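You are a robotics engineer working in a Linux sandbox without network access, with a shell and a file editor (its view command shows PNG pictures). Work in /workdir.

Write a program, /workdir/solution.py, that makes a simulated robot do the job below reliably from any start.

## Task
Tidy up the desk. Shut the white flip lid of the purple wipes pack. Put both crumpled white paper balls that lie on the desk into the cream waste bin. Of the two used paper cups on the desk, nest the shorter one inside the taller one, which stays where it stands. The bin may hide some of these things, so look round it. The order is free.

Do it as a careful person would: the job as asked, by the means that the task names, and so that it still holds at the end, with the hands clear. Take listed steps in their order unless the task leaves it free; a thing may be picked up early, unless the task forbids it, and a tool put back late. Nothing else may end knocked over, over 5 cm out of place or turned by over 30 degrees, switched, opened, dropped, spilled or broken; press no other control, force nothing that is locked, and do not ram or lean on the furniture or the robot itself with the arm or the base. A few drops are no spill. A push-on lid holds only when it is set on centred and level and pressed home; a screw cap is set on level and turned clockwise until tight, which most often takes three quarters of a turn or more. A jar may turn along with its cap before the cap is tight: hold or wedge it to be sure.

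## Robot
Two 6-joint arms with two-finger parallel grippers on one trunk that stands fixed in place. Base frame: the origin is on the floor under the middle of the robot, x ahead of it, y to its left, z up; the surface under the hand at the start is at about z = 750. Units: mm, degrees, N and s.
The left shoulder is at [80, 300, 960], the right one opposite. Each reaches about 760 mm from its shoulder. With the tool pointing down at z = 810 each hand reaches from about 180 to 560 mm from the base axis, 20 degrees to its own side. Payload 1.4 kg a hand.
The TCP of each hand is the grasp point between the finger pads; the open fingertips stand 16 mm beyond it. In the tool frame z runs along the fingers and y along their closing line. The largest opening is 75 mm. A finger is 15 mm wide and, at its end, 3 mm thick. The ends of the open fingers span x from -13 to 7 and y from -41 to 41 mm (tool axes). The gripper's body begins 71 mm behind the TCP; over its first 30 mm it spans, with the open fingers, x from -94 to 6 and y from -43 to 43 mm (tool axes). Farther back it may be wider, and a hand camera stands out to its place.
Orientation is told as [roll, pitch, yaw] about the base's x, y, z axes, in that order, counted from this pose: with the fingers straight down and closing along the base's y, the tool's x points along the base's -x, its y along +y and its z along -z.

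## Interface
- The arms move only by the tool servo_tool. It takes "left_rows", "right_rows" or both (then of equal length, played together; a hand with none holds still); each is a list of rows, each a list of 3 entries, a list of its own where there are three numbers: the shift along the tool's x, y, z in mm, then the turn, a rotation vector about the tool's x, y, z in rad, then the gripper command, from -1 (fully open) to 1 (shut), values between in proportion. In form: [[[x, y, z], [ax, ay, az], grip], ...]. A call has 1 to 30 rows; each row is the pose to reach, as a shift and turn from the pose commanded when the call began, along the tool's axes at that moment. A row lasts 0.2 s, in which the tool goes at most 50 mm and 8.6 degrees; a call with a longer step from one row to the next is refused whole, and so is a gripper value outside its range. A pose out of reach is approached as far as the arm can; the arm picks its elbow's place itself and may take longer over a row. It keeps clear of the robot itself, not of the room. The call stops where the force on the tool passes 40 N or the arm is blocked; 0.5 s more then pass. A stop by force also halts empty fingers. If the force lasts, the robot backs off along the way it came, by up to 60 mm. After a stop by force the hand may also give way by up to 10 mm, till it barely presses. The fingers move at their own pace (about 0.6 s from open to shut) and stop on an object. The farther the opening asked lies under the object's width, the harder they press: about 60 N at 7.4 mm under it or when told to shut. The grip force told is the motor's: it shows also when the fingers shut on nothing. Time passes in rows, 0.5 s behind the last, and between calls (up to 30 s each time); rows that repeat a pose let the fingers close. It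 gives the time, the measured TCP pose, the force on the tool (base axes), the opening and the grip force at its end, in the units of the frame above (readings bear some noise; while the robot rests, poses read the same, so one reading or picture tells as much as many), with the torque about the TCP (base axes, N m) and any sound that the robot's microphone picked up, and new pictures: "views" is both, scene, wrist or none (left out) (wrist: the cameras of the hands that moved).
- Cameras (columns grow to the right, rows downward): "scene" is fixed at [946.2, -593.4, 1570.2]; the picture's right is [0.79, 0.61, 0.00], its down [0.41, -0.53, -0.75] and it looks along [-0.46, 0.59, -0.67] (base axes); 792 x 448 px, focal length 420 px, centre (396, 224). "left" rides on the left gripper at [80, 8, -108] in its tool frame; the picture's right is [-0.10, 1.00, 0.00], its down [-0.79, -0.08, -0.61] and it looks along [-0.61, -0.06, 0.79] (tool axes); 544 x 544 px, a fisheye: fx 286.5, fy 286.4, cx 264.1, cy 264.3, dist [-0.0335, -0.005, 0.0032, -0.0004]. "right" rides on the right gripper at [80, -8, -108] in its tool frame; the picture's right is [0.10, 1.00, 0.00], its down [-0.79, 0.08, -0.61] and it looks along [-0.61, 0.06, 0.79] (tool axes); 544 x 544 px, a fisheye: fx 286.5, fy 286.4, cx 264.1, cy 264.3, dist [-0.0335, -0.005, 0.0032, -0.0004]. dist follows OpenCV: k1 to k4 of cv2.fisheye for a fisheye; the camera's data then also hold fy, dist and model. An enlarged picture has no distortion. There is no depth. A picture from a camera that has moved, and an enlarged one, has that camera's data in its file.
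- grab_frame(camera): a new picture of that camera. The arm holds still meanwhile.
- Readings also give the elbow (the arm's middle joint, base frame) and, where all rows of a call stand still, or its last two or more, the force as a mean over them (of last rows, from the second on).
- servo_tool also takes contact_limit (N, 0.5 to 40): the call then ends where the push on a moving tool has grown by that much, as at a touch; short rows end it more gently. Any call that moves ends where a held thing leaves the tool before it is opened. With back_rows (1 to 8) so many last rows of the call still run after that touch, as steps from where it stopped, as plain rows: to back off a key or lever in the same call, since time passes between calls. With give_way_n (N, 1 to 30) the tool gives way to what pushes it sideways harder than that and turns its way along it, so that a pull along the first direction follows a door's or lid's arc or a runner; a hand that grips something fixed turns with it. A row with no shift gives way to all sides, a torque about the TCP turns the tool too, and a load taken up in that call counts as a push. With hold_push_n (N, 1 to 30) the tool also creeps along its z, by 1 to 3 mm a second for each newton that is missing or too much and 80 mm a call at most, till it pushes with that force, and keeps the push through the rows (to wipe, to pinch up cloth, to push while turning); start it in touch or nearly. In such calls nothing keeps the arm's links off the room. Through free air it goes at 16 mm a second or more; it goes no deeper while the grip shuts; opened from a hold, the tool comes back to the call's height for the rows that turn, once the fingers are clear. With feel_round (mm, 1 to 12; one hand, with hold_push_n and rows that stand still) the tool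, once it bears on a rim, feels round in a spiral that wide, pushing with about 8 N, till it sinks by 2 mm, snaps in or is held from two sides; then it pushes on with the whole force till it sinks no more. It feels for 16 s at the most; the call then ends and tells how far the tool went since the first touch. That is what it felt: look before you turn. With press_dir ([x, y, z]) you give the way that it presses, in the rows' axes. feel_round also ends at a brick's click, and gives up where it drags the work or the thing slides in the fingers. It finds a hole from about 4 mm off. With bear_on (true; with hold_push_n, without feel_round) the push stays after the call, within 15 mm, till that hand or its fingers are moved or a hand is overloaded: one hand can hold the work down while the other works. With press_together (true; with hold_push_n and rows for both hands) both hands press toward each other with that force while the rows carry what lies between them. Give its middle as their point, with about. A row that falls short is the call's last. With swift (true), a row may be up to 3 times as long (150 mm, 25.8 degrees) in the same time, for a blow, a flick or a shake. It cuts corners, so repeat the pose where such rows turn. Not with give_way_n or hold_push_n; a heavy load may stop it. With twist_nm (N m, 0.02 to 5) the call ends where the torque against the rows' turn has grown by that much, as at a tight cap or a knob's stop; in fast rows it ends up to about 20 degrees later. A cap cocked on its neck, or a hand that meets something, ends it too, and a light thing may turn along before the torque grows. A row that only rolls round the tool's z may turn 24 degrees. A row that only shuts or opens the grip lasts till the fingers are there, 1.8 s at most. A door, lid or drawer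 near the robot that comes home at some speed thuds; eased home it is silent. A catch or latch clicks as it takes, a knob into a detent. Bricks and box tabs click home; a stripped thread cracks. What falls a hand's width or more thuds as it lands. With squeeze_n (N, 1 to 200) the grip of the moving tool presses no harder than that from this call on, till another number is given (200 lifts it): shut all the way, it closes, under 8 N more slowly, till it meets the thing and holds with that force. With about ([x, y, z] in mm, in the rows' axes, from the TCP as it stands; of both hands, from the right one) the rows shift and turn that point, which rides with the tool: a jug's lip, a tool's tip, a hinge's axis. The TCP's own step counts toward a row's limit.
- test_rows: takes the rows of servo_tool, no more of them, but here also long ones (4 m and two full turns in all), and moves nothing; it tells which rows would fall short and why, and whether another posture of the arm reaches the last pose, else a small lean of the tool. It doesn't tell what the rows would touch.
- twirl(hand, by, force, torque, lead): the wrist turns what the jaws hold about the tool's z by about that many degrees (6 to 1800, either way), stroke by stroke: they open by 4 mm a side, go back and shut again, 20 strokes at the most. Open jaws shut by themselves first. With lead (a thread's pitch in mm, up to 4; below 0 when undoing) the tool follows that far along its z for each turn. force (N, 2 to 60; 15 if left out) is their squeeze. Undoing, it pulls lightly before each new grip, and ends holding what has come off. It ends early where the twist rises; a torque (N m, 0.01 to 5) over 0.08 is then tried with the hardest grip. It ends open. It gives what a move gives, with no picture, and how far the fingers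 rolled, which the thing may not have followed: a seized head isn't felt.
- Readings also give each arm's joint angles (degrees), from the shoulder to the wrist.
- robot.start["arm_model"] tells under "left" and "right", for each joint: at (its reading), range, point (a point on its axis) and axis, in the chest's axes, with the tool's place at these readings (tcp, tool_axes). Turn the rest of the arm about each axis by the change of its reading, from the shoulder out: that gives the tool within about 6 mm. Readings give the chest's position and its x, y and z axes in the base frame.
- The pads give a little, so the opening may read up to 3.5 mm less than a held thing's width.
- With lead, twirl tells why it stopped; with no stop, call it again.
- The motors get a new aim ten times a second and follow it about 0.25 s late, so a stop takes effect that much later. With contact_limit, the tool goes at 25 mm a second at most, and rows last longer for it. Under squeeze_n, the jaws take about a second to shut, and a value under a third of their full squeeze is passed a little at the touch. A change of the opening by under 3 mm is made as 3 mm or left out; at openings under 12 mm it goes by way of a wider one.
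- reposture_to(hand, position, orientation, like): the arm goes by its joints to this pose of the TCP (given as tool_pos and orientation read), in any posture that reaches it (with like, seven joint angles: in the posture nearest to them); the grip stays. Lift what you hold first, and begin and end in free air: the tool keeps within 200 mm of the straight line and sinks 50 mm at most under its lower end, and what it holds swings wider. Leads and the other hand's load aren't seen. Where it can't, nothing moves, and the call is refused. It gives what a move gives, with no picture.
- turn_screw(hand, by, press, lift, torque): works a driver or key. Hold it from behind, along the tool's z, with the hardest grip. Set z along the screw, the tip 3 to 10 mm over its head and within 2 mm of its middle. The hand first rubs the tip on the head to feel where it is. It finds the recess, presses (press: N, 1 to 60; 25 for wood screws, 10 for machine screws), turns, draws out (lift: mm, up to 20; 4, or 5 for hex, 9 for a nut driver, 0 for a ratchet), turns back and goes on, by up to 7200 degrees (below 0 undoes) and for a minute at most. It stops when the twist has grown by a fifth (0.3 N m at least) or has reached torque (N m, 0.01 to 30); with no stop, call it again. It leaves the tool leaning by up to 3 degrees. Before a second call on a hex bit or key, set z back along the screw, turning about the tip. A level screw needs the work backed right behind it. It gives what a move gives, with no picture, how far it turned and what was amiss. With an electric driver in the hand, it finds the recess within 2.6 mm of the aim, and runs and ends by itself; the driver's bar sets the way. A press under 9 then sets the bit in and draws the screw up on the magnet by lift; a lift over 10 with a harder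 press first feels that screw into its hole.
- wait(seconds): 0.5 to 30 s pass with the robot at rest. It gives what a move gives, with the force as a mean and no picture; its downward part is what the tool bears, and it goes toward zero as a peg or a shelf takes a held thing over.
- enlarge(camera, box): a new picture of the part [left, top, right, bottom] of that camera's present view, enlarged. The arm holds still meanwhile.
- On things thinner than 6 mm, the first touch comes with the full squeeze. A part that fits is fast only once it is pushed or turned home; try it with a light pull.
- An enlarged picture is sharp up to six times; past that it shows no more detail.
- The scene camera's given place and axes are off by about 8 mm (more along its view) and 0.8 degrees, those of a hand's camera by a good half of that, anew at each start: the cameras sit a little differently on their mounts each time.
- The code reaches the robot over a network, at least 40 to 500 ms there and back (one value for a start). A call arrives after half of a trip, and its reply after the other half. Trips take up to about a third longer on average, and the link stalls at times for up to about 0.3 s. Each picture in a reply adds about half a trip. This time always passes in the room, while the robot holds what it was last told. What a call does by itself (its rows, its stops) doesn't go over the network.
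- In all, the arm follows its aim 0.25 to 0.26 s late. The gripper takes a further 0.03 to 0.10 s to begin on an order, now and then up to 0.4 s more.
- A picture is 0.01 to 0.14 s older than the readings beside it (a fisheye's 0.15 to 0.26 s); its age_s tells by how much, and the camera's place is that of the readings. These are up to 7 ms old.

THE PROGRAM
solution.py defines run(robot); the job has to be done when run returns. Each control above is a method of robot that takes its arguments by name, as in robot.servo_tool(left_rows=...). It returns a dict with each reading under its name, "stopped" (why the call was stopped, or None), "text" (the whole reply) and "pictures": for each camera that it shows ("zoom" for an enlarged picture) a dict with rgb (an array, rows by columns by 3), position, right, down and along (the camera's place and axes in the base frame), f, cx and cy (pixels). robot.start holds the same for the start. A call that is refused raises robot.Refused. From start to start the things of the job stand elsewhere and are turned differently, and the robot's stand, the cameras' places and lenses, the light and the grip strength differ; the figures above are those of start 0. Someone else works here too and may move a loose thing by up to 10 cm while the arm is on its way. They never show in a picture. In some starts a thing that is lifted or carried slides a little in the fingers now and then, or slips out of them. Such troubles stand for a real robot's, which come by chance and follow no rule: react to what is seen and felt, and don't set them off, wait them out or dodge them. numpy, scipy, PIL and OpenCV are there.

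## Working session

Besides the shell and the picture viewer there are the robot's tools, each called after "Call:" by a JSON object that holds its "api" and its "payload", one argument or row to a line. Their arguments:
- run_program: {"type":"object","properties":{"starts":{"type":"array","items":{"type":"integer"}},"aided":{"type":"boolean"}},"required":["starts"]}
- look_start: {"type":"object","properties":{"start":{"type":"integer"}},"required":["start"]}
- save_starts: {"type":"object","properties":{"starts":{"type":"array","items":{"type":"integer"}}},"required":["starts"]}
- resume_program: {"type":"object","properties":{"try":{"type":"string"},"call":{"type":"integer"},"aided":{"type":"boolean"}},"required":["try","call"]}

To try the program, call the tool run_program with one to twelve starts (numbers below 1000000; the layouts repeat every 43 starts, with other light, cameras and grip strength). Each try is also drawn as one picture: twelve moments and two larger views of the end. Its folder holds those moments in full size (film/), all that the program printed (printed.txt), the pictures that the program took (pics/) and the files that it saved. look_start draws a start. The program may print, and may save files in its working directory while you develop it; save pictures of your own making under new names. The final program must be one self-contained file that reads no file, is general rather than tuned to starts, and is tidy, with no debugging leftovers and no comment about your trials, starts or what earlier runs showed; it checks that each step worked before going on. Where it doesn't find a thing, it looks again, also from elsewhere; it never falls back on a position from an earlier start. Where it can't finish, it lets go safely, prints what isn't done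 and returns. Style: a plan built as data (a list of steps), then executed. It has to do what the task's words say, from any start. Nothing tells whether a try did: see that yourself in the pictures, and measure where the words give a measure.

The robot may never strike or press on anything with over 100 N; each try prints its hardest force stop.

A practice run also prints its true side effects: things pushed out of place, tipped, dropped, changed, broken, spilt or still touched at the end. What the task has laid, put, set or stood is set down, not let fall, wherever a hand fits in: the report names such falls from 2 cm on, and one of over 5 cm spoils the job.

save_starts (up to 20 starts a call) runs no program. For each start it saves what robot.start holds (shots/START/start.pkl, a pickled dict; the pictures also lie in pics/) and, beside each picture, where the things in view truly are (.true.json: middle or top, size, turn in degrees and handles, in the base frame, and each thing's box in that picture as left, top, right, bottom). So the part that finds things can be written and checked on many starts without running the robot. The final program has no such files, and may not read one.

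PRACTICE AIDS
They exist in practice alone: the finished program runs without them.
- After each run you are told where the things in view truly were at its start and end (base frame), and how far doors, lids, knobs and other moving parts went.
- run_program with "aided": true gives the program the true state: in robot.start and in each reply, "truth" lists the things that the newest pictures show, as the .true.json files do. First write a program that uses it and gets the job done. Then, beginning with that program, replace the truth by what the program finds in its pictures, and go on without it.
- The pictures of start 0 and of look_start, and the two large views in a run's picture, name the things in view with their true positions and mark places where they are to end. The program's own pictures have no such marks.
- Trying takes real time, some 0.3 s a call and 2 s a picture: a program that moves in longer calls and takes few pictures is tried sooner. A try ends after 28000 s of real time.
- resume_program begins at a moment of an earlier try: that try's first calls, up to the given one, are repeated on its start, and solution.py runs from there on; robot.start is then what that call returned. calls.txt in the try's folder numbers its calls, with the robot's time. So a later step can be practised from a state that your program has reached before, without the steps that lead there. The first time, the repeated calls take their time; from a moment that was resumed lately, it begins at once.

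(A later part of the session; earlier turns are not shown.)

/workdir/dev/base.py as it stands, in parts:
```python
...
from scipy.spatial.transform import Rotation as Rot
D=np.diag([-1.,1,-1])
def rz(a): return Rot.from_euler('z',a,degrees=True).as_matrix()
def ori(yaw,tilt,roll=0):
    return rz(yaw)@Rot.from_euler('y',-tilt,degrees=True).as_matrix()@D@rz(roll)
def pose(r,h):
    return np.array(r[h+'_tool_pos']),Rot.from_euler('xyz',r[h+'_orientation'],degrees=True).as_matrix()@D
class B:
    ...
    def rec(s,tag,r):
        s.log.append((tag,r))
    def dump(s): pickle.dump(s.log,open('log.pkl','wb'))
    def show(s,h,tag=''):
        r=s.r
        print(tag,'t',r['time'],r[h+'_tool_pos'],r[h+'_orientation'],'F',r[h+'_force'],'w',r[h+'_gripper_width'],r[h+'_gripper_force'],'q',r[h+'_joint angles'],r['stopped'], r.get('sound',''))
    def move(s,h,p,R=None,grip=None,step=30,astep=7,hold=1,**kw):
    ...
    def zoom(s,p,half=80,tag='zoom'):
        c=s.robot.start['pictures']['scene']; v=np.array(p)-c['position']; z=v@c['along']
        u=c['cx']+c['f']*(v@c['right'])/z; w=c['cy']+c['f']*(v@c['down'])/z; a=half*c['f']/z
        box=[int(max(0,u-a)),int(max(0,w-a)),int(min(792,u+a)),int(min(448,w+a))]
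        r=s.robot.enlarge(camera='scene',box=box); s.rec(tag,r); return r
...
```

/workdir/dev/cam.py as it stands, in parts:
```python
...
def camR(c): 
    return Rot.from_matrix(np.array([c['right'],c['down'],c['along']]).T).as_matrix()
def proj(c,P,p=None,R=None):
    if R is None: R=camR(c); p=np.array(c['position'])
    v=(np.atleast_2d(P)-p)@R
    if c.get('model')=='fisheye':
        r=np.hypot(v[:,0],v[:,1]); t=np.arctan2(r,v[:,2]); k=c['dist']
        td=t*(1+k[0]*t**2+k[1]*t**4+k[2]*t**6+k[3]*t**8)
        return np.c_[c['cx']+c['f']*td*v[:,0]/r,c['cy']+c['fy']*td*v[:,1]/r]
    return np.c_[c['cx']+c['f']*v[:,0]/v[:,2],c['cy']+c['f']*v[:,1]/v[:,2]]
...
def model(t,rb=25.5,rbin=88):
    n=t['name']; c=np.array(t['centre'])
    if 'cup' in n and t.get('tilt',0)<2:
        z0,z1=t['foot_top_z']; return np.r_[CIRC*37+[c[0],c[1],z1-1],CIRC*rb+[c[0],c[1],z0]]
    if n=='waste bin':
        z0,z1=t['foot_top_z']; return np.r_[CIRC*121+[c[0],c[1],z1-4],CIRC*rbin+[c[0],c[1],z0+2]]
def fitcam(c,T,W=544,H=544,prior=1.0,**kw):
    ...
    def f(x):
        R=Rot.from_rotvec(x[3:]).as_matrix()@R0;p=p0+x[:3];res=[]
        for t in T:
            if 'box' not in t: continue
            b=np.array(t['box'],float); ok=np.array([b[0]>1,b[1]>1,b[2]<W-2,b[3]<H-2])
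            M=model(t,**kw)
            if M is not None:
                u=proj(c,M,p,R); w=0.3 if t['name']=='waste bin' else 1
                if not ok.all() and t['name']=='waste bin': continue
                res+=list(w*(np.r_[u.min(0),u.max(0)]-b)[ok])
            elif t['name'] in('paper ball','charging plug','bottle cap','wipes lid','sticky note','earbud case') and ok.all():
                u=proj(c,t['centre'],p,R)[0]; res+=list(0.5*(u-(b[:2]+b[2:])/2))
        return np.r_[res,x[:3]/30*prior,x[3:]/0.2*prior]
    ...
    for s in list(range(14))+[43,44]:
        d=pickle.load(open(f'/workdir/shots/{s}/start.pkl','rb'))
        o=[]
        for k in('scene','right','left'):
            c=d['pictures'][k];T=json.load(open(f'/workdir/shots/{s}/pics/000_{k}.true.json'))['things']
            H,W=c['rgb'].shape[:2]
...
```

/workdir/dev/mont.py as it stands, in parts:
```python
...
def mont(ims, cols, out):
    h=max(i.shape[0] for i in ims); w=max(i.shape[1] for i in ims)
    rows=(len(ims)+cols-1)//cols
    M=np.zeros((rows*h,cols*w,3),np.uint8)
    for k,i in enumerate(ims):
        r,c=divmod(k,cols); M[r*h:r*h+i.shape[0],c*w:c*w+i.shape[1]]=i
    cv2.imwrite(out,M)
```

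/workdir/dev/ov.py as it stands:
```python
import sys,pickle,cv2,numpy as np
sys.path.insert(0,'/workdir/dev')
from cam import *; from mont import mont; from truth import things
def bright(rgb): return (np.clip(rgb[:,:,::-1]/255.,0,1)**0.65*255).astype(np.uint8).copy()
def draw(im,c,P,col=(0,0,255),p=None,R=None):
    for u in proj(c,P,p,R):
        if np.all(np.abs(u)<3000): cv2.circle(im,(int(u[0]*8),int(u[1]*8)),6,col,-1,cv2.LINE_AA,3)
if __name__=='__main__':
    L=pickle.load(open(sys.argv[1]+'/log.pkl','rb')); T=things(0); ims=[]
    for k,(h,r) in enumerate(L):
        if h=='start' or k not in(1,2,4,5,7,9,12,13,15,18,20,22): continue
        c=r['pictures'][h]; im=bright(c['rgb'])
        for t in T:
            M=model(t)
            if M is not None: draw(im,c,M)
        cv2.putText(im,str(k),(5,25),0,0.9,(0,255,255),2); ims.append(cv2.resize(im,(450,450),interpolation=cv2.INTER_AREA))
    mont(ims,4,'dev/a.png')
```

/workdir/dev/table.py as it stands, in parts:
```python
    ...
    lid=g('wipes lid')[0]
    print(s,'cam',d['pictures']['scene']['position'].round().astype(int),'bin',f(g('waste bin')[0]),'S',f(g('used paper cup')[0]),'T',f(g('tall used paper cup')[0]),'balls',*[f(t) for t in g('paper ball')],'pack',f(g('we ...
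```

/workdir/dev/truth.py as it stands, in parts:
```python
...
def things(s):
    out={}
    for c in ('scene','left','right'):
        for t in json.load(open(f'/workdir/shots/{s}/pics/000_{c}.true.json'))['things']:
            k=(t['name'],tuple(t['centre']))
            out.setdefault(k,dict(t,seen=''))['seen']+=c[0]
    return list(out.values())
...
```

View /workdir/dev/a.png

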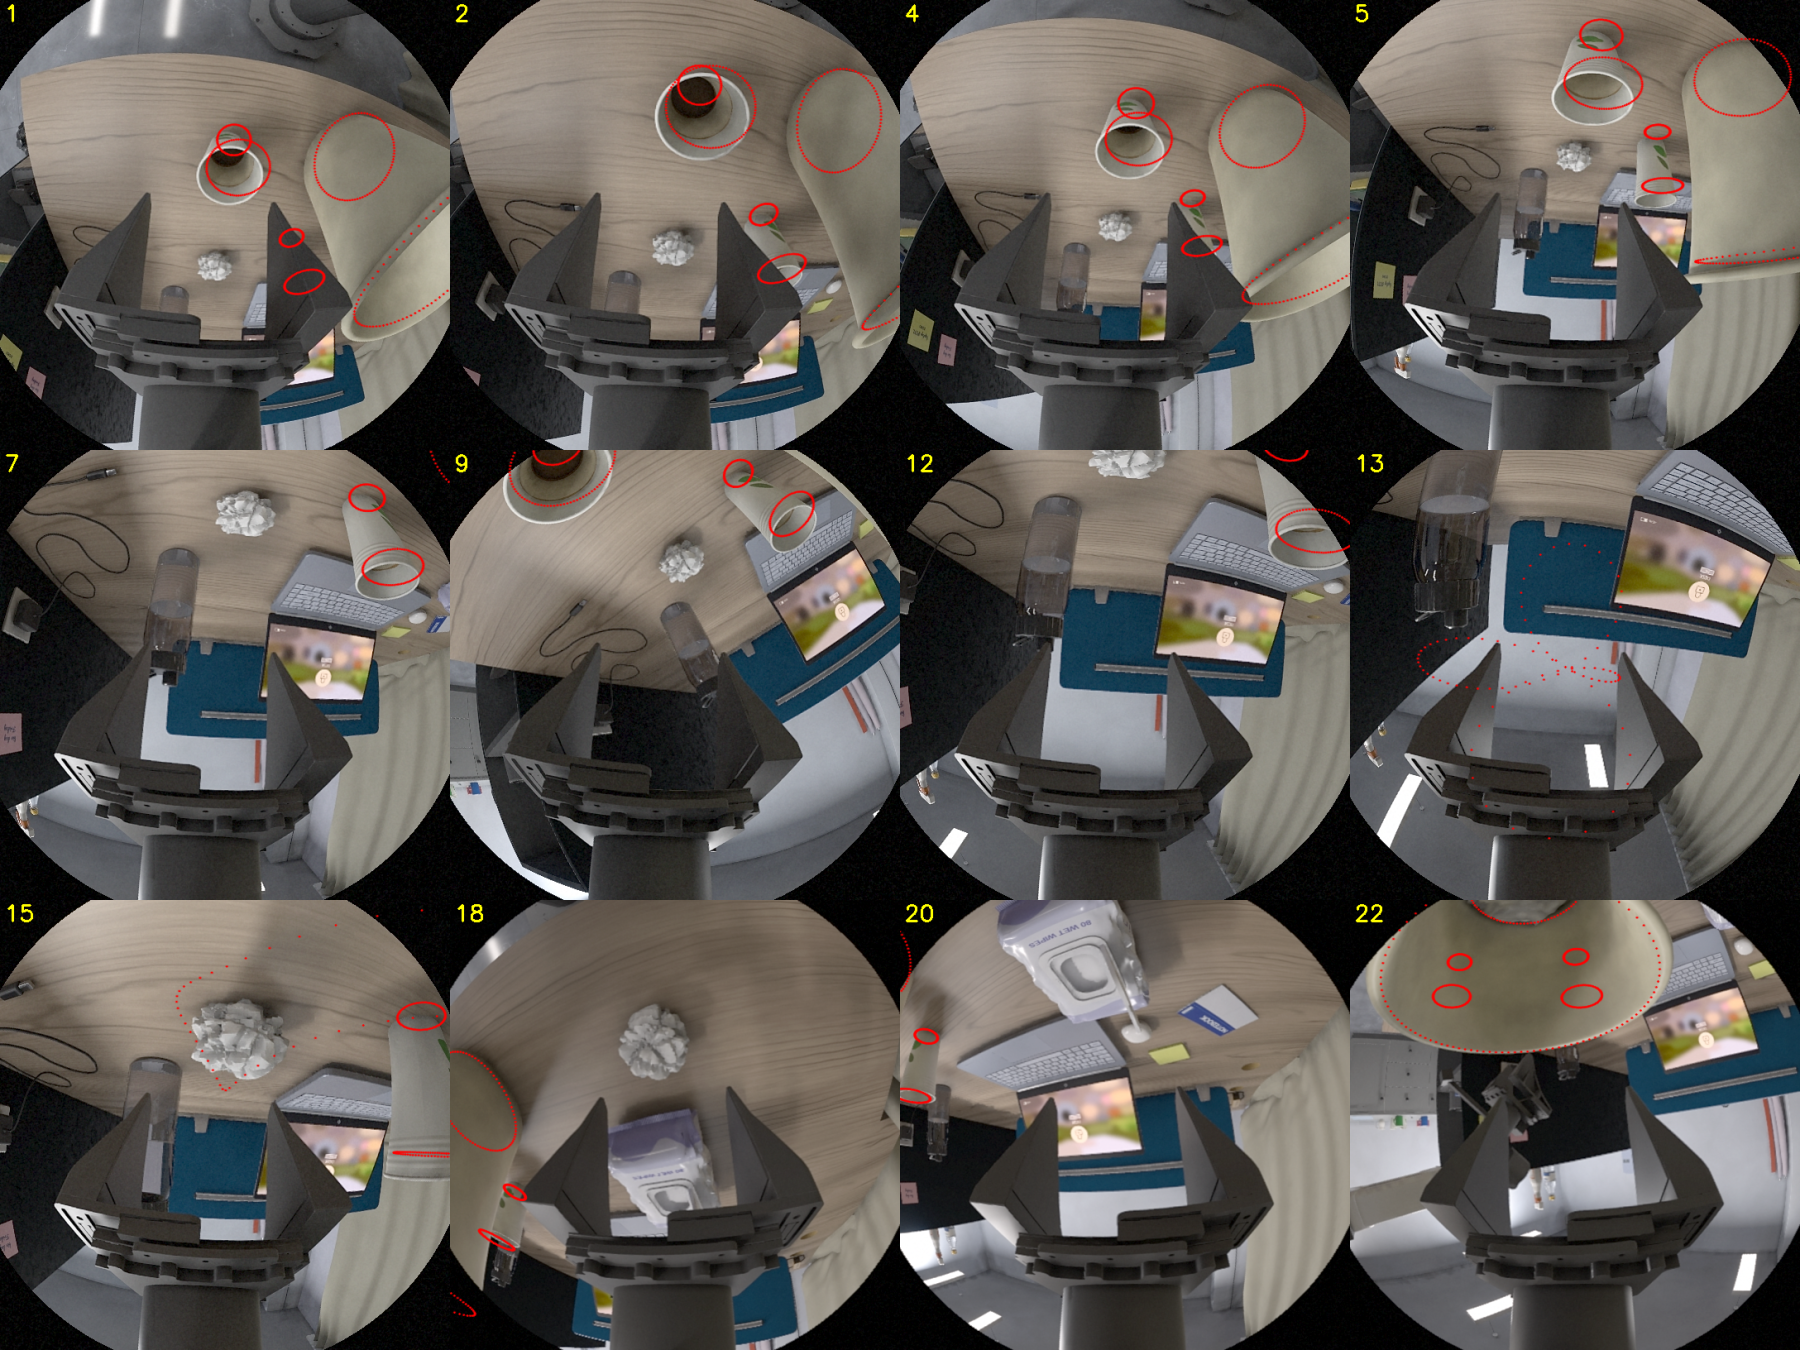

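```bash
cd /workdir; cat > dev/chroma.py <<'E'
import sys,pickle,cv2,numpy as np,os
sys.path.insert(0,'/workdir/dev')
from cam import *; from mont import mont; from truth import things
def chroma(rgb,s=1.0):
    f=cv2.GaussianBlur(rgb.astype(np.float32),(0,0),s)+2; l=np.log(f)
    return np.dstack([l[...,0]-l[...,2], l[...,1]-(l[...,0]+l[...,2])/2, l.mean(2)])
ims=[]
np.set_printoptions(precision=2,suppress=True)
for s in (0,2,4,12,14,15,18,21,24,27,45,49):
    d=pickle.load(open(f'/workdir/shots/{s}/start.pkl','rb')); c=d['pictures']['scene']; C=chroma(c['rgb'])
    T=things(s); g=lambda n:[np.array(t['centre']) for t in T if t['name']==n]
    def at(P,r=2):
        u=proj(c,P).round().astype(int); return np.median([C[v[1],v[0]] for v in u if 0<=v[1]<448 and 0<=v[0]<792],axis=0)
    X,Y=np.meshgrid(np.arange(380,780,10),np.arange(-450,400,10)); desk=at(np.c_[X.ravel(),Y.ravel(),750+0*X.ravel()])
    rnd=np.random.default_rng(0).normal(0,6,(50,3))
    pk=g('wet wipes pack')[0]
    print(s,'desk',desk,'ball',at(g('paper ball')[0]+rnd)-desk,at(g('paper ball')[1]+rnd)-desk,'bin',at(g('waste bin')[0]+[0,0,125]+CIRC*116)-desk,'cup',at(g('used paper cup')[0]+[0,0,48]+CIRC*35)-desk,'purple',at(pk+[80,0,15]+rnd)-desk,'packtop',at(pk+[0,0,30]+rnd*2)-desk)
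    D=C-desk
    im=np.dstack([128+D[...,1]*900,128-D[...,0]*0+D[...,2]*80,200+D[...,0]*300]).clip(0,255).astype(np.uint8)[40:,130:730].copy()
    cv2.putText(im,str(s),(5,25),0,0.9,(0,255,255),2); ims.append(im)
mont(ims[:9],3,'dev/a.png')
E
python3 dev/chroma.py
```

```text
0 desk [0.35 0.02 4.36] ball [-0.33 -0.02  0.64] [-0.33 -0.02  0.11] bin [-0.09  0.06  0.33] cup [-0.22 -0.    0.24] purple [-0.52 -0.11  0.34] packtop [-0.37 -0.03  0.36]
2 desk [0.29 0.03 4.16] ball [-0.33 -0.02  0.74] [-0.33 -0.02  0.25] bin [-0.11  0.05  0.34] cup [-0.23  0.    0.08] purple [-0.52 -0.11  0.4 ] packtop [-0.37 -0.03  0.54]
4 desk [0.19 0.02 4.25] ball [-0.29 -0.01  0.64] [-0.31 -0.03  0.05] bin [-0.11  0.06  0.46] cup [-0.24  0.    0.47] purple [-0.52 -0.11  0.4 ] packtop [-0.37 -0.03  0.55]
12 desk [0.25 0.04 4.34] ball [-0.29 -0.02  0.56] [-0.29 -0.02  0.18] bin [-0.08  0.06  0.46] cup [-0.1  -0.    0.25] purple [-0.49 -0.11  0.39] packtop [-0.34 -0.03  0.36]
14 desk [0.04 0.05 4.39] ball [-0.28 -0.02  0.61] [-0.3  -0.02  0.38] bin [-0.09  0.05  0.45] cup [-0.03 -0.    0.25] purple [nan nan nan] packtop [-0.33 -0.03  0.43]
15 desk [-0.    0.04  4.48] ball [-0.24 -0.01  0.63] [-0.25 -0.01 -0.03] bin [-0.04  0.07  0.06] cup [-0.15  0.01  0.21] purple [-0.44 -0.1   0.42] packtop [-0.3  -0.02  0.48]
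18 desk [0.2  0.06 4.28] ball [-0.31 -0.03  0.74] [-0.31 -0.01  0.07] bin [-0.1   0.05  0.24] cup [-0.02  0.01  0.05] purple [-0.51 -0.11  0.44] packtop [-0.36 -0.04  0.43]
21 desk [0.33 0.04 4.1 ] ball [-0.33 -0.03  0.81] [-0.34 -0.01  0.14] bin [-0.13  0.05  0.4 ] cup [-0.11  0.01 -0.07] purple [-0.54 -0.12  0.37] packtop [-0.38 -0.03  0.54]
24 desk [0.3  0.03 4.14] ball [-0.32 -0.02  0.63] [-0.31 -0.02 -0.12] bin [-0.09  0.06  0.32] cup [-0.29 -0.   -0.84] purple [-0.52 -0.11  0.37] packtop [-0.37 -0.03  0.4 ]
27 desk [0.24 0.02 4.39] ball [-0.29 -0.02  0.64] [-0.06  0.06  0.51] bin [-0.08  0.05  0.31] cup [-0.23 -0.    0.22] purple [-0.4  -0.12 -0.01] packtop [-0.33 -0.03  0.4 ]
45 desk [0.38 0.01 4.35] ball [-0.33 -0.02  0.66] [-0.33 -0.02  0.24] bin [-0.1   0.05  0.31] cup [-0.1   0.   -0.18] purple [-0.53 -0.11  0.43] packtop [-0.38 -0.03  0.43]
49 desk [0.2  0.02 4.38] ball [-0.28 -0.01  0.6 ] [-0.28 -0.01  0.12] bin [-0.08  0.06  0.46] cup [-0.17  0.01  0.32] purple [-0.48 -0.11  0.42] packtop [-0.33 -0.02  0.57]
numpy/_core/fromnumeric.py:3860: RuntimeWarning: Mean of empty slice.
  return _methods._mean(a, axis=axis, dtype=dtype,
numpy/_core/_methods.py:144: RuntimeWarning: invalid value encountered in scalar divide
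  ret = ret.dtype.type(ret / rcount)
```

View /workdir/dev/a.png

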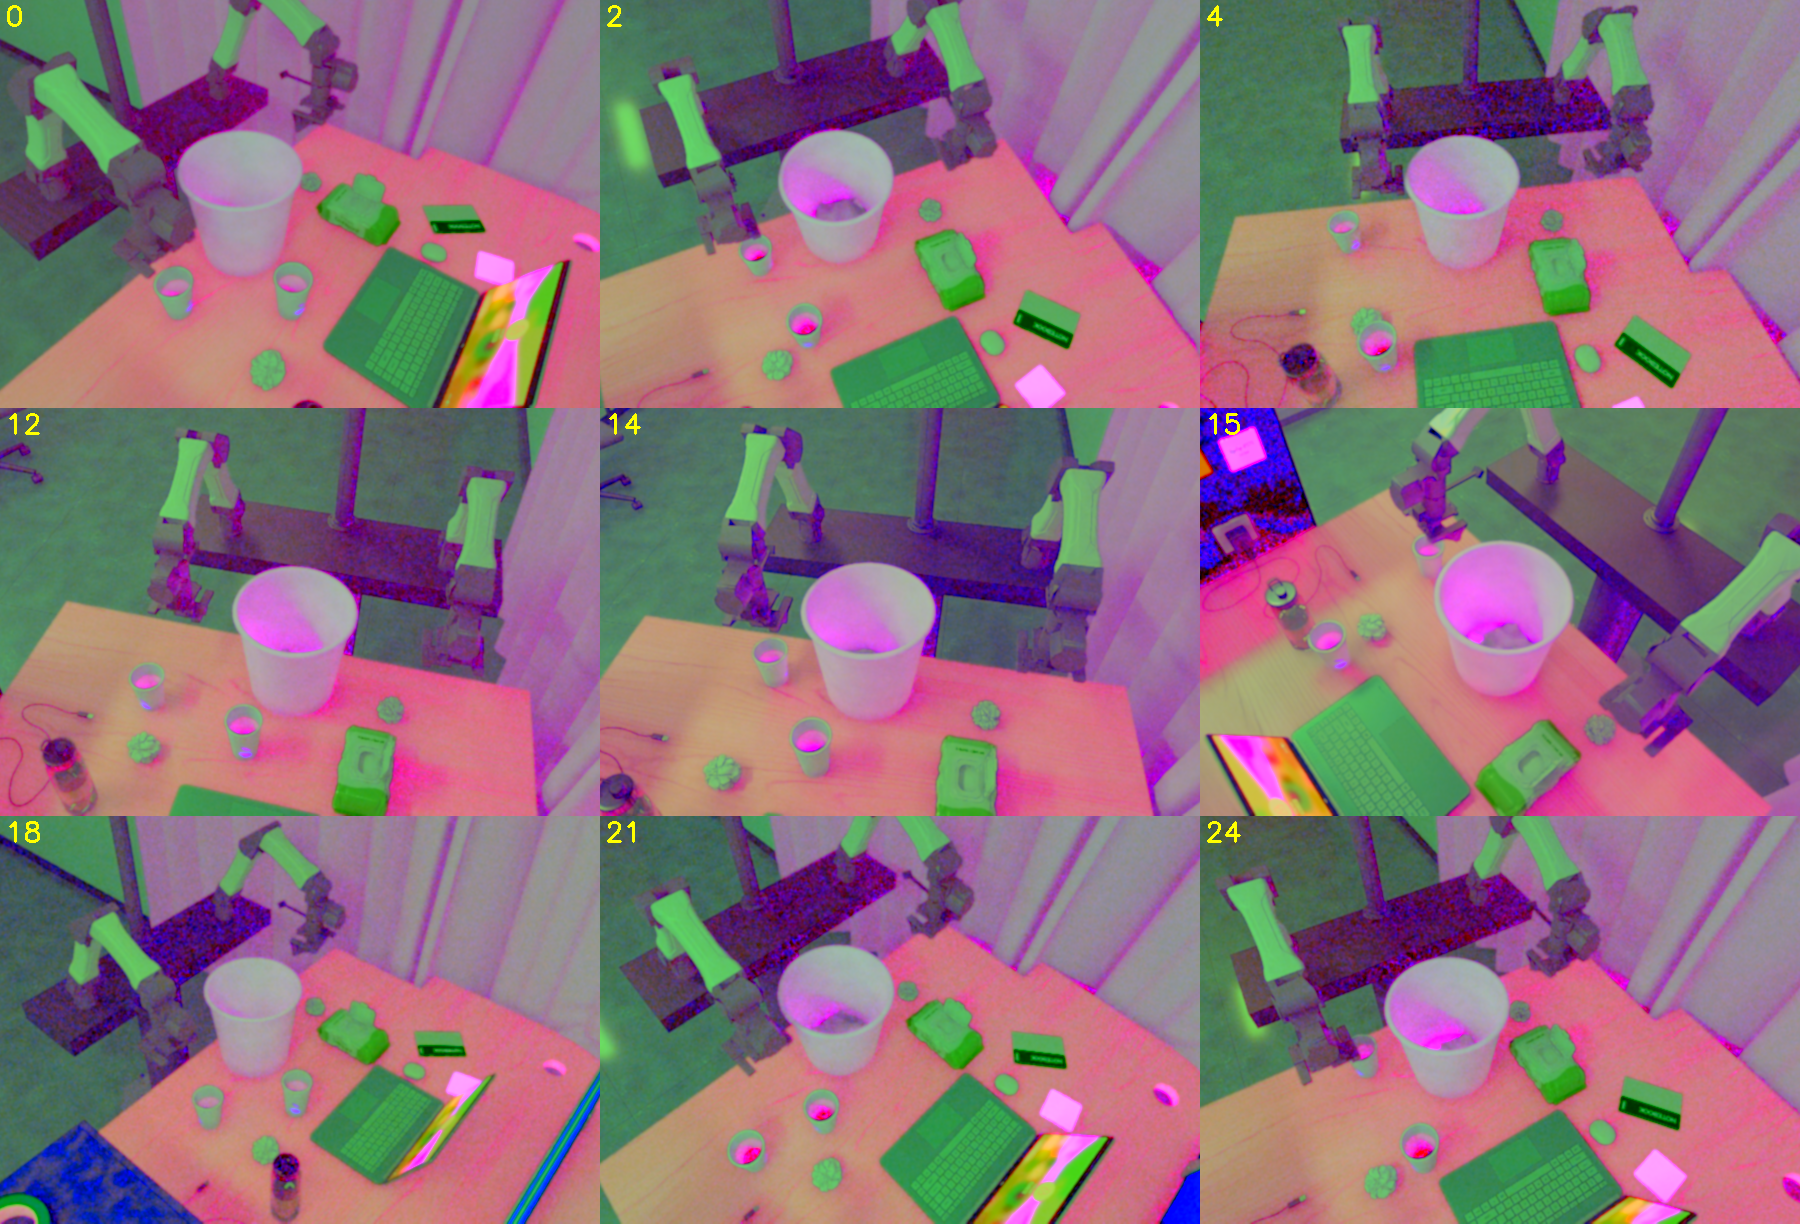

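```bash
cd /workdir; cat > dev/ba.py <<'E'
import sys,pickle,cv2,numpy as np,itertools
sys.path.insert(0,'/workdir/dev')
from cam import *; from mont import mont; from truth import things
from base import pose
from ov import bright,draw
from scipy.ndimage import map_coordinates
from scipy.sparse import lil_matrix
np.set_printoptions(precision=1,suppress=True,linewidth=200)
def rays(c,uv):
    x=(uv[:,0]-c['cx'])/c['f'];y=(uv[:,1]-c['cy'])/c['fy'];td=np.hypot(x,y);t=td.copy();k=c['dist']
    for _ in range(8): t=td/(1+k[0]*t**2+k[1]*t**4+k[2]*t**6+k[3]*t**8)
    return np.c_[np.sin(t)*x/td,np.sin(t)*y/td,np.cos(t)]
run,h=sys.argv[1],sys.argv[2]
L=[r for t,r in pickle.load(open(run+'/log.pkl','rb')) if t==h]; T=things(0)
C=[r['pictures'][h] for r in L]
mask=np.zeros((544,544),np.uint8); cv2.circle(mask,(264,264),310,255,-1)
cv2.fillPoly(mask,[np.array([[50,360],[170,215],[200,215],[200,360],[315,375],[315,215],[345,215],[450,370],[420,440],[360,480],[360,544],[155,544],[150,480],[70,410]])],0)
sift=cv2.SIFT_create(contrastThreshold=0.008); F=[]
for c in C:
    g=cv2.cvtColor(bright(c['rgb']),cv2.COLOR_BGR2GRAY); k,d=sift.detectAndCompute(g,mask)
    uv=np.array([p.pt for p in k]); F.append((uv,d,rays(c,uv)))
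P0=np.array([c['position'] for c in C]);R0=np.array([camR(c) for c in C])
M=[]
for i,j in itertools.combinations(range(len(C)),2):
    m=cv2.BFMatcher().knnMatch(F[i][1],F[j][1],k=2); m=[(a.queryIdx,a.trainIdx) for a,b in m if a.distance<0.7*b.distance]
    if len(m)<15: continue
    m=np.array(m); a=F[i][2][m[:,0]];b=F[j][2][m[:,1]]
    E,inl=cv2.findEssentialMat(a[:,:2]/a[:,2:],b[:,:2]/b[:,2:],np.eye(3),cv2.RANSAC,0.999,0.004)
    inl=inl.ravel()>0
    if inl.sum()>=15: M.append((i,j,a[inl][:150],b[inl][:150]))
print('pairs',len(M),np.bincount([m[0] for m in M]+[m[1] for m in M]))
# rims
def rim(c,cen):
    g=np.log(c['rgb'].astype(np.float32).mean(2)+5); ridge=cv2.GaussianBlur(g,(0,0),1.0)-cv2.GaussianBlur(g,(0,0),3); ridge*=mask>0
    R=camR(c);p=np.array(c['position']); u=proj(c,cen+CIRC*35.5)
    if (mask[u[:,1].clip(0,543).astype(int),u[:,0].clip(0,543).astype(int)]>0).mean()<.8 or u.min()<8 or u.max()>536 or p[2]-cen[2]<60: return None
    best=max(((map_coordinates(ridge,proj(c,cen+[dx,dy,dz]+CIRC*35.5).T[::-1],order=1).clip(-.05,.15).mean(),dx,dy,dz) for dx in range(-36,37,3) for dy in range(-30,31,3) for dz in (-12,-6,0,6,12)))
    x=np.r_[cen+best[1:],0,0]
    def ring(x): return x[:3]+(CIRC*35.5)@Rot.from_rotvec([x[3],x[4],0]).as_matrix().T
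    for it in range(4):
        u=proj(c,ring(x)); t=np.roll(u,-1,0)-np.roll(u,1,0); n=np.c_[t[:,1],-t[:,0]]/np.linalg.norm(t,axis=1)[:,None]
        s=np.arange(-3,3.01,.1); pr=map_coordinates(ridge,(u[:,None]+s[None,:,None]*n[:,None]).transpose(2,0,1)[::-1],order=3)
        o=s[pr.argmax(1)]; e=u+o[:,None]*n
        r=least_squares(lambda x:((proj(c,ring(x))-e)*n).sum(1),x,loss='soft_l1',f_scale=.3); x=r.x
    ok=np.abs(r.fun)<.7
    if ok.mean()<.75: return None
    return rays(c,e[ok])
A=[]
for i,c in enumerate(C):
    for t in T:
        if 'cup' in t['name']:
            cen=np.r_[t['centre'][:2],t['foot_top_z'][1]-1.5]; e=rim(c,cen)
            if e is not None: A.append((i,cen,e))
print('anchors',[(a[0],a[1][0]) for a in A])
n=len(C)
def res(x):
    x=x.reshape(n,6); R=Rot.from_rotvec(x[:,3:]/100).as_matrix()@R0; P=P0+x[:,:3]; o=[]
    for i,j,a,b in M:
        a=a@R[i].T;b=b@R[j].T;t=P[j]-P[i]; 
        if np.linalg.norm(P0[j]-P0[i])<25: continue
        t=t/np.linalg.norm(t); ta=np.cross(t,a);tb=np.cross(t,b)
        o.append(286*(ta*b).sum(1)/np.sqrt((ta**2).sum(1)+(tb**2).sum(1)))
    for i,cen,e in A:
        d=e@R[i].T; q=P[i]+d*((cen[2]-P[i][2])/d[:,2])[:,None]; o.append(2*(np.linalg.norm(q-cen,axis=1)-35.5))
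    o.append(x.ravel()*0.03)
    return np.concatenate(o)
r=least_squares(res,np.zeros(n*6),loss='soft_l1',f_scale=.5,max_nfev=60); r=least_squares(res,r.x,loss='cauchy',f_scale=.5,max_nfev=60)
print('med',np.median(np.abs(r.fun)))
out=[]
for i,x in enumerate(r.x.reshape(n,6)):
    p,Rt=pose(L[i],h); w=x[3:]/100; dt=x[:3]+np.cross(w,p-P0[i])
    print(i,p.round(),np.round(L[i][h+'_orientation']),'rot base',np.degrees(w),'tool',np.degrees(Rt.T@w),'dtcp base',dt,'tool',Rt.T@dt)
E
python3 dev/ba.py runs/004_start0 right;  python3 dev/ba.py runs/004_start43 right
```

```text
pairs 91 [ 9 11 11 11 12 14 14 13 14 13 14 10  7  9  5 15]
anchors [(0, np.float64(481.0)), (1, np.float64(481.0)), (2, np.float64(481.0)), (3, np.float64(481.0)), (9, np.float64(481.0)), (10, np.float64(674.0))]
med 0.23201923623992715
0 [ 441. -330.  986.] [ 0. -2. -0.] rot base [1.2 2.2 0.2] tool [-1.2  2.2 -0.2] dtcp base [  2.3   7.7 -16.2] tool [-1.9  7.8 16.3]
1 [ 517. -333.  931.] [-0. -6.  0.] rot base [1.2 2.5 0.1] tool [-1.2  2.5  0. ] dtcp base [ -2.2   6.4 -16.5] tool [ 3.8  6.5 16.1]
2 [ 497. -332.  945.] [-0. -4.  0.] rot base [1.2 2.2 0.1] tool [-1.3  2.2 -0. ] dtcp base [ -0.2   6.  -15.9] tool [ 1.3  6.  15.8]
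3 [ 437. -327.  984.] [  0. -17.   0.] rot base [1.2 2.7 0.3] tool [-1.2  2.7  0.1] dtcp base [  2.2   7.3 -18.8] tool [ 3.3  7.2 18.6]
4 [ 450. -330.  982.] [ -0. -40.   0.] rot base [1.3 2.8 0.3] tool [-1.2  2.8  0.6] dtcp base [  6.3   7.4 -21.1] tool [ 8.7  7.6 20.2]
5 [ 557. -331.  986.] [  0. -41.  -0.] rot base [1.4 3.1 0.3] tool [-1.2  3.1  0.7] dtcp base [  0.9   3.6 -19.3] tool [12.   3.5 15.1]
6 [ 662. -330.  979.] [  0. -45.   0.] rot base [1.3 3.  0.3] tool [-1.1  3.   0.7] dtcp base [ -5.    4.2 -20.7] tool [18.2  4.2 11.1]
7 [ 560. -327.  972.] [  0. -39.  -1.] rot base [1.3 3.1 0.4] tool [-1.3  3.1  0.5] dtcp base [  0.2   6.6 -19.5] tool [12.1  6.4 15.4]
8 [ 560. -330.  980.] [ 30. -28. -52.] rot base [1.5 2.5 0.6] tool [0.6 2.9 0.5] dtcp base [  3.    4.2 -20.3] tool [10.6 -4.4 17.4]
9 [ 560. -331.  980.] [-30. -28.  52.] rot base [0.9 2.9 0.1] tool [-2.5  1.5  0.5] dtcp base [ -2.5   4.4 -24.8] tool [ 9.8 15.6 17.4]
10 [ 559. -329.  988.] [ -2. -41.  32.] rot base [1.2 3.2 0.3] tool [-2.3  2.2  1.4] dtcp base [ -4.1   9.9 -16.1] tool [ 9.2 11.1 12.8]
11 [ 698. -300.  979.] [  1. -59.  -0.] rot base [1.  3.2 0.4] tool [-0.8  3.2  0.7] dtcp base [ -4.2   2.2 -20.1] tool [19.4  2.   6.7]
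12 [ 778. -281.  981.] [  1. -78.  -1.] rot base [0.8 3.3 0.2] tool [-0.4  3.3  0.8] dtcp base [ -5.9   0.7 -18.9] tool [19.7  0.7 -1.8]
13 [ 746. -299.  904.] [  0. -61.  -0.] rot base [1.  3.3 0.5] tool [-0.9  3.3  0.6] dtcp base [ -7.    6.  -14.5] tool [16.1  5.9  1. ]
14 [ 699. -321.  845.] [ -0. -49.   0.] rot base [1.1 3.6 0.4] tool [-1.   3.6  0.6] dtcp base [ -7.4   9.5 -10.2] tool [12.5  9.6  1.2]
15 [ 639. -330.  977.] [  0. -45.  -0.] rot base [1.3 3.3 0.4] tool [-1.2  3.3  0.6] dtcp base [ -3.6   6.4 -20.2] tool [16.7  6.3 11.8]
pairs 86 [ 8 11  9  8  9 14 13 13 13 11 14 10  7  9  8 15]
anchors [(0, np.float64(481.0)), (1, np.float64(481.0)), (2, np.float64(481.0)), (3, np.float64(481.0)), (5, np.float64(674.0)), (9, np.float64(481.0)), (10, np.float64(674.0))]
med 0.2519001651424151
0 [ 437. -332.  987.] [-0. -1.  0.] rot base [0.6 2.1 0.8] tool [-0.6  2.1 -0.8] dtcp base [  6.5  -5.  -15.9] tool [-6.1 -4.9 16.1]
1 [ 526. -332.  930.] [-0. -7.  0.] rot base [0.6 3.1 0.6] tool [-0.7  3.1 -0.5] dtcp base [ -0.5  -6.4 -19. ] tool [ 3.  -6.4 18.8]
2 [ 507. -330.  938.] [ 0. -5. -0.] rot base [0.7 2.1 0.6] tool [-0.7  2.1 -0.5] dtcp base [  3.1  -7.  -15.5] tool [-1.8 -7.  15.7]
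3 [ 440. -329.  989.] [ -0. -17.   0.] rot base [0.6 2.7 0.7] tool [-0.8  2.7 -0.5] dtcp base [  6.3  -5.4 -17.6] tool [-1.  -5.3 18.7]
4 [ 448. -328.  980.] [  0. -40.   0.] rot base [0.7 3.3 0.4] tool [-0.8  3.3  0.1] dtcp base [  9.9  -5.5 -14.8] tool [ 1.9 -5.6 17.7]
5 [ 559. -330.  990.] [  0. -41.  -0.] rot base [0.8 3.4 0.2] tool [-0.7  3.4  0.4] dtcp base [  3.9  -8.5 -15.2] tool [ 7.1 -8.6 14. ]
6 [ 661. -330.  979.] [  0. -45.   0.] rot base [0.7 3.2 0.2] tool [-0.6  3.2  0.4] dtcp base [ -1.6  -8.6 -17.5] tool [13.4 -8.6 11.3]
7 [ 561. -329.  968.] [  0. -39.  -0.] rot base [0.7 3.  0.4] tool [-0.8  3.   0.1] dtcp base [  3.1  -5.5 -18.2] tool [ 8.9 -5.5 16.2]
8 [ 558. -332.  982.] [ 30. -28. -52.] rot base [1.  3.3 0.6] tool [1.5 3.2 0.2] dtcp base [ -1.3  -6.9 -22.2] tool [  6.2 -15.5  16.3]
9 [ 560. -332.  979.] [-30. -28.  52.] rot base [0.5 2.5 0.3] tool [-2.2  1.4  0.1] dtcp base [  6.5  -2.4 -17.9] tool [ 6.5  2.8 17.8]
10 [ 559. -329.  989.] [ -2. -41.  31.] rot base [0.9 3.2 0.3] tool [-2.   2.3  1.3] dtcp base [  4.9  -1.  -12. ] tool [ 5.  -3.  11.6]
11 [ 696. -302.  979.] [  1. -59.  -0.] rot base [0.6 3.2 0.1] tool [-0.4  3.2  0.5] dtcp base [ -0.  -10.4 -18.9] tool [ 16.2 -10.6   9.5]
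12 [ 783. -279.  985.] [  0. -78.  -0.] rot base [ 0.5  3.1 -0.3] tool [0.2 3.1 0.5] dtcp base [ -3.6 -11.6 -19.9] tool [ 20.2 -11.6   0.5]
13 [ 741. -297.  891.] [ -0. -60.  -0.] rot base [0.3 3.8 0.2] tool [-0.3  3.8  0.1] dtcp base [ -4.6  -7.4 -11.8] tool [12.4 -7.4  2. ]
14 [ 698. -321.  850.] [  0. -49.  -0.] rot base [0.6 3.6 0.3] tool [-0.6  3.6  0.2] dtcp base [-4.5 -4.8 -9.8] tool [10.4 -4.9  3. ]
15 [ 640. -330.  979.] [  0. -45.   0.] rot base [0.7 3.4 0.4] tool [-0.8  3.4  0.2] dtcp base [ -0.4  -6.2 -17.3] tool [12.6 -6.2 11.9]
```

```bash
cd /workdir; sed -i "s/        print(tag,'t'/        print(tag,file=LOG,end=' '); print('t'/; s/r.get('sound',''))/r.get('sound',''),file=LOG,flush=True)/; s/^D=np.diag/LOG=open('out.txt','a') if __name__!='base' else None\nD=np.diag/" dev/base.py; cat dev/base.py > solution.py; cat >> solution.py <<'E'
def run(robot):
    b=B(robot); b.rec('start',robot.start)
    def snap(h,tag=''):
        r=dict(b.r); r.update(b.robot.grab_frame(camera=h)); pics=dict(r['pictures'])
        c=pics[h]; p=pose(r,h)[0]
        z=b.zoom([min(p[0]+20,760),p[1],750],190); b.log.pop(); pics.update(z['pictures']); r['pictures']=pics; r['tag']=tag; b.rec(h,r)
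    def shot(h,p,R):
        b.move(h,p,R,hold=3); snap(h)
    def touch(h,p,R):
        b.move(h,p,R,hold=3); snap(h,'pre')
        p=pose(b.r,h)[0]
        b.move(h,[p[0],p[1],755],None,step=4,contact_limit=4); print(b.r['text'],file=LOG); snap(h,'touch')
        p=pose(b.r,h)[0]
        b.move(h,p+[0,0,40])
    b.move('right',[400,-330,1000],ori(0,0))
    for p,yaw,tilt,roll in [([450,-330,980],0,0,0),([560,-330,950],0,20,0),([640,-330,900],0,35,0),([700,-320,860],0,50,0),([750,-310,900],0,60,0),([780,-280,980],0,78,0),([640,-400,950],-10,40,30),([600,-430,900],-15,30,0)]:
        shot('right',p,ori(yaw,tilt,roll))
    touch('right',[600,-430,810],ori(-15,25))
    b.move('right',[600,-430,900],ori(-15,30,0))
    touch('right',[640,-400,810],ori(-15,40))
    b.move('left',[400,300,1000],ori(0,0))
    for p,yaw,tilt,roll in [([480,230,930],-10,0,0),([500,210,850],-10,0,0),([560,200,950],-10,20,0),([640,260,930],-10,40,0),([480,330,900],0,5,0)]:
        shot('left',p,ori(yaw,tilt,roll))
    touch('left',[480,330,810],ori(0,0))
    b.dump()
E
```

```text
(no output)
```

Call:
{"api": "run_program", "payload": {
  "starts": [0,14,26],
  "aided": true
}}

```text
start 0: the program ran to its end; ended at 64 s after 63 calls; force stops 0; side effects: none; picture: runs/005_start0/film.png
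truly, at the start (base frame, mm): wipes lid middle [660.0, 204.0, 845.0], turned to 100.0 degrees (shut 0.0, open 150.0); paper ball middle [722.0, -298.0, 773.0]; waste bin middle [477.0, -80.0, 878.0], turned 95.0 degrees; paper ball middle [487.0, 205.0, 768.0]; used paper cup middle [481.0, -304.0, 799.0], turned 2.0 degrees; tall used paper cup middle [674.0, -156.0, 808.0], turned 152.0 degrees; wet wipe middle [660.0, 170.0, 799.0], its own corners [[592.0, 132.0, 798.0], [593.0, 203.0, 802.0], [728.0, 203.0, 802.0], [727.0, 132.0, 798.0]], 36% lying open; wet wipes pack middle [660.0, 170.0, 781.0], turned -90.0 degrees
truly, at the end (base frame, mm): wipes lid middle [660.0, 204.0, 845.0], turned to 100.0 degrees (shut 0.0, open 150.0); paper ball middle [722.0, -298.0, 773.0]; waste bin middle [477.0, -80.0, 878.0], turned 95.0 degrees; paper ball middle [487.0, 205.0, 768.0]; tall used paper cup middle [674.0, -156.0, 808.0], turned 152.0 degrees; charging plug middle [665.0, -469.0, 754.0], turned 90.0 degrees; drinking bottle middle [855.0, -385.0, 845.0], turned -90.0 degrees; bottle cap middle [855.0, -387.0, 940.0], turned -90.0 degrees; wet wipe middle [660.0, 170.0, 799.0], its own corners [[592.0, 132.0, 798.0], [593.0, 203.0, 802.0], [728.0, 203.0, 802.0], [727.0, 132.0, 798.0]], 36% lying open; wet wipes pack middle [660.0, 170.0, 781.0], turned -90.0 degrees; charging cable middle [827.0, -578.0, 759.0]; forward arrow key middle [871.0, -170.0, 766.0], slid to -0.0 (shut 0.0, open 1.0); laptop charger middle [850.0, -668.0, 860.0], turned -180.0 degrees; end key middle [889.0, -171.0, 766.0], slid to -0.0 (shut 0.0, open 1.0); down arrow key middle [871.0, -151.0, 766.0], slid to -0.0 (shut 0.0, open 1.0); page down key middle [907.0, -171.0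, 766.0], slid to -0.0 (shut 0.0, open 1.0)
truly, parts that move: wipes lid turns from 0 (shut) to 150 (open) degrees: 100 at the start, 100 to 100 on the way, 100 at the end; forward arrow key slides from 0 (shut) to 1 (open) mm: -0 at the start, -0 to -0 on the way, -0 at the end; down arrow key slides from 0 (shut) to 1 (open) mm: -0 at the start, -0 to -0 on the way, -0 at the end; end key slides from 0 (shut) to 1 (open) mm: -0 at the start, -0 to -0 on the way, -0 at the end; up arrow key slides from 0 (shut) to 1 (open) mm: -0 at the start, -0 to -0 on the way, -0 at the end; page down key slides from 0 (shut) to 1 (open) mm: -0 at the start, -0 to -0 on the way, -0 at the end; second shift key slides from 0 (shut) to 1 (open) mm: -0 at the start, -0 to -0 on the way, -0 at the end; back arrow key slides from 0 (shut) to 1 (open) mm: -0 at the start, -0 to -0 on the way, -0 at the end

start 14: the program ran to its end; ended at 54 s after 63 calls; force stops 0; side effects: none; picture: runs/005_start14/film.png
truly, at the start (base frame, mm): wipes lid middle [660.0, 204.0, 845.0], turned to 100.0 degrees (shut 0.0, open 150.0); paper ball middle [722.0, -298.0, 773.0]; waste bin middle [445.0, -60.0, 878.0], turned 1.0 degrees; paper ball middle [487.0, 205.0, 768.0]; used paper cup middle [468.0, -278.0, 799.0], turned 88.0 degrees; tall used paper cup middle [661.0, -128.0, 808.0], turned 96.0 degrees; binned tissue middle [430.0, -65.0, 765.0], its own corners [[394.0, -108.0, 796.0], [485.0, -143.0, 760.0], [448.0, -22.0, 786.0], [375.0, 0.0, 754.0]], 71% lying open; wet wipe middle [660.0, 170.0, 799.0], its own corners [[592.0, 132.0, 798.0], [593.0, 203.0, 802.0], [728.0, 203.0, 802.0], [727.0, 132.0, 798.0]], 36% lying open; wet wipes pack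 middle [660.0, 170.0, 781.0], turned -90.0 degrees; charging plug middle [665.0, -469.0, 754.0], turned 90.0 degrees
truly, at the end (base frame, mm): wipes lid middle [660.0, 204.0, 845.0], turned to 100.0 degrees (shut 0.0, open 150.0); paper ball middle [722.0, -298.0, 773.0]; waste bin middle [445.0, -60.0, 878.0], turned 1.0 degrees; paper ball middle [487.0, 205.0, 768.0]; used paper cup middle [468.0, -278.0, 799.0], turned 88.0 degrees; tall used paper cup middle [661.0, -128.0, 808.0], turned 96.0 degrees; charging plug middle [665.0, -469.0, 754.0], turned 90.0 degrees; drinking bottle middle [855.0, -385.0, 845.0], turned -90.0 degrees; bottle cap middle [855.0, -387.0, 940.0], turned -90.0 degrees; wet wipe middle [660.0, 170.0, 799.0], its own corners [[592.0, 132.0, 798.0], [593.0, 203.0, 802.0], [728.0, 203.0, 802.0], [727.0, 132.0, 798.0]], 36% lying open; wet wipes pack middle [660.0, 170.0, 781.0], turned -90.0 degrees; charging cable middle [827.0, -578.0, 759.0]; laptop charger middle [850.0, -668.0, 860.0], turned -180.0 degrees; forward arrow key middle [871.0, -170.0, 766.0], slid to -0.0 (shut 0.0, open 1.0); end key middle [889.0, -171.0, 766.0], slid to -0.0 (shut 0.0, open 1.0); down arrow key middle [871.0, -151.0, 766.0], slid to -0.0 (shut 0.0, open 1.0)
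truly, parts that move: wipes lid turns from 0 (shut) to 150 (open) degrees: 100 at the start, 100 to 100 on the way, 100 at the end; second shift key slides from 0 (shut) to 1 (open) mm: -0 at the start, -0 to -0 on the way, -0 at the end; enter key slides from 0 (shut) to 1 (open) mm: -0 at the start, -0 to -0 on the way, -0 at the end; click pad slides from 0 (shut) to 1 (open) mm: -0 at the start, -0 to -0 on the way, -0 at the end; forward arrow key slides from 0 (shut) to 1 (open) mm: -0 at the start, -0 to -0 on the way, -0 at the end; down arrow key slides from 0 (shut) to 1 (open) mm: -0 at the start, -0 to -0 on the way, -0 at the end; up arrow key slides from 0 (shut) to 1 (open) mm: -0 at the start, -0 to -0 on the way, -0 at the end; back arrow key slides from 0 (shut) to 1 (open) mm: -0 at the start, -0 to -0 on the way, -0 at the end

start 26: the program ran to its end; ended at 64 s after 63 calls; force stops 0; side effects: none; picture: runs/005_start26/film.png
truly, at the start (base frame, mm): wipes lid middle [660.0, 204.0, 845.0], turned to 100.0 degrees (shut 0.0, open 150.0); paper ball middle [722.0, -298.0, 773.0]; waste bin middle [464.0, -60.0, 878.0], turned -162.0 degrees; paper ball middle [487.0, 205.0, 768.0]; used paper cup middle [496.0, -407.0, 799.0], turned 36.0 degrees; tall used paper cup middle [704.0, -175.0, 808.0], turned 59.0 degrees; wet wipe middle [660.0, 170.0, 799.0], its own corners [[592.0, 132.0, 798.0], [593.0, 203.0, 802.0], [728.0, 203.0, 802.0], [727.0, 132.0, 798.0]], 36% lying open; wet wipes pack middle [660.0, 170.0, 781.0], turned -90.0 degrees; charging plug middle [665.0, -469.0, 754.0], turned 90.0 degrees
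truly, at the end (base frame, mm): wipes lid middle [660.0, 204.0, 845.0], turned to 100.0 degrees (shut 0.0, open 150.0); paper ball middle [722.0, -298.0, 773.0]; waste bin middle [464.0, -60.0, 878.0], turned -162.0 degrees; paper ball middle [487.0, 205.0, 768.0]; used paper cup middle [496.0, -407.0, 799.0], turned 37.0 degrees; tall used paper cup middle [704.0, -175.0, 808.0], turned 59.0 degrees; charging plug middle [665.0, -469.0, 754.0], turned 90.0 degrees; drinking bottle middle [855.0, -385.0, 845.0], turned -90.0 degrees; bottle cap middle [855.0, -387.0, 940.0], turned -90.0 degrees; wet wipe middle [660.0, 170.0, 799.0], its own corners [[592.0, 132.0, 798.0], [593.0, 203.0, 802.0], [728.0, 203.0, 802.0], [727.0, 132.0, 798.0]], 36% lying open; wet wipes pack middle [660.0, 170.0, 781.0], turned -90.0 degrees; charging cable middle [827.0, -578.0, 759.0]; forward arrow key middle [871.0, -170.0, 766.0], slid to -0.0 (shut 0.0, open 1.0); laptop charger middle [850.0, -668.0, 860.0], turned -180.0 degrees; end key middle [889.0, -171.0, 766.0], slid to -0.0 (shut 0.0, open 1.0); down arrow key middle [871.0, -151.0, 766.0], slid to -0.0 (shut 0.0, open 1.0)
truly, parts that move: wipes lid turns from 0 (shut) to 150 (open) degrees: 100 at the start, 100 to 100 on the way, 100 at the end; forward arrow key slides from 0 (shut) to 1 (open) mm: -0 at the start, -0 to -0 on the way, -0 at the end; down arrow key slides from 0 (shut) to 1 (open) mm: -0 at the start, -0 to -0 on the way, -0 at the end; end key slides from 0 (shut) to 1 (open) mm: -0 at the start, -0 to -0 on the way, -0 at the end; up arrow key slides from 0 (shut) to 1 (open) mm: -0 at the start, -0 to -0 on the way, -0 at the end; page down key slides from 0 (shut) to 1 (open) mm: -0 at the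 start, -0 to -0 on the way, -0 at the end; second shift key slides from 0 (shut) to 1 (open) mm: -0 at the start, -0 to -0 on the way, -0 at the end; back arrow key slides from 0 (shut) to 1 (open) mm: -0 at the start, -0 to -0 on the way, -0 at the end
```

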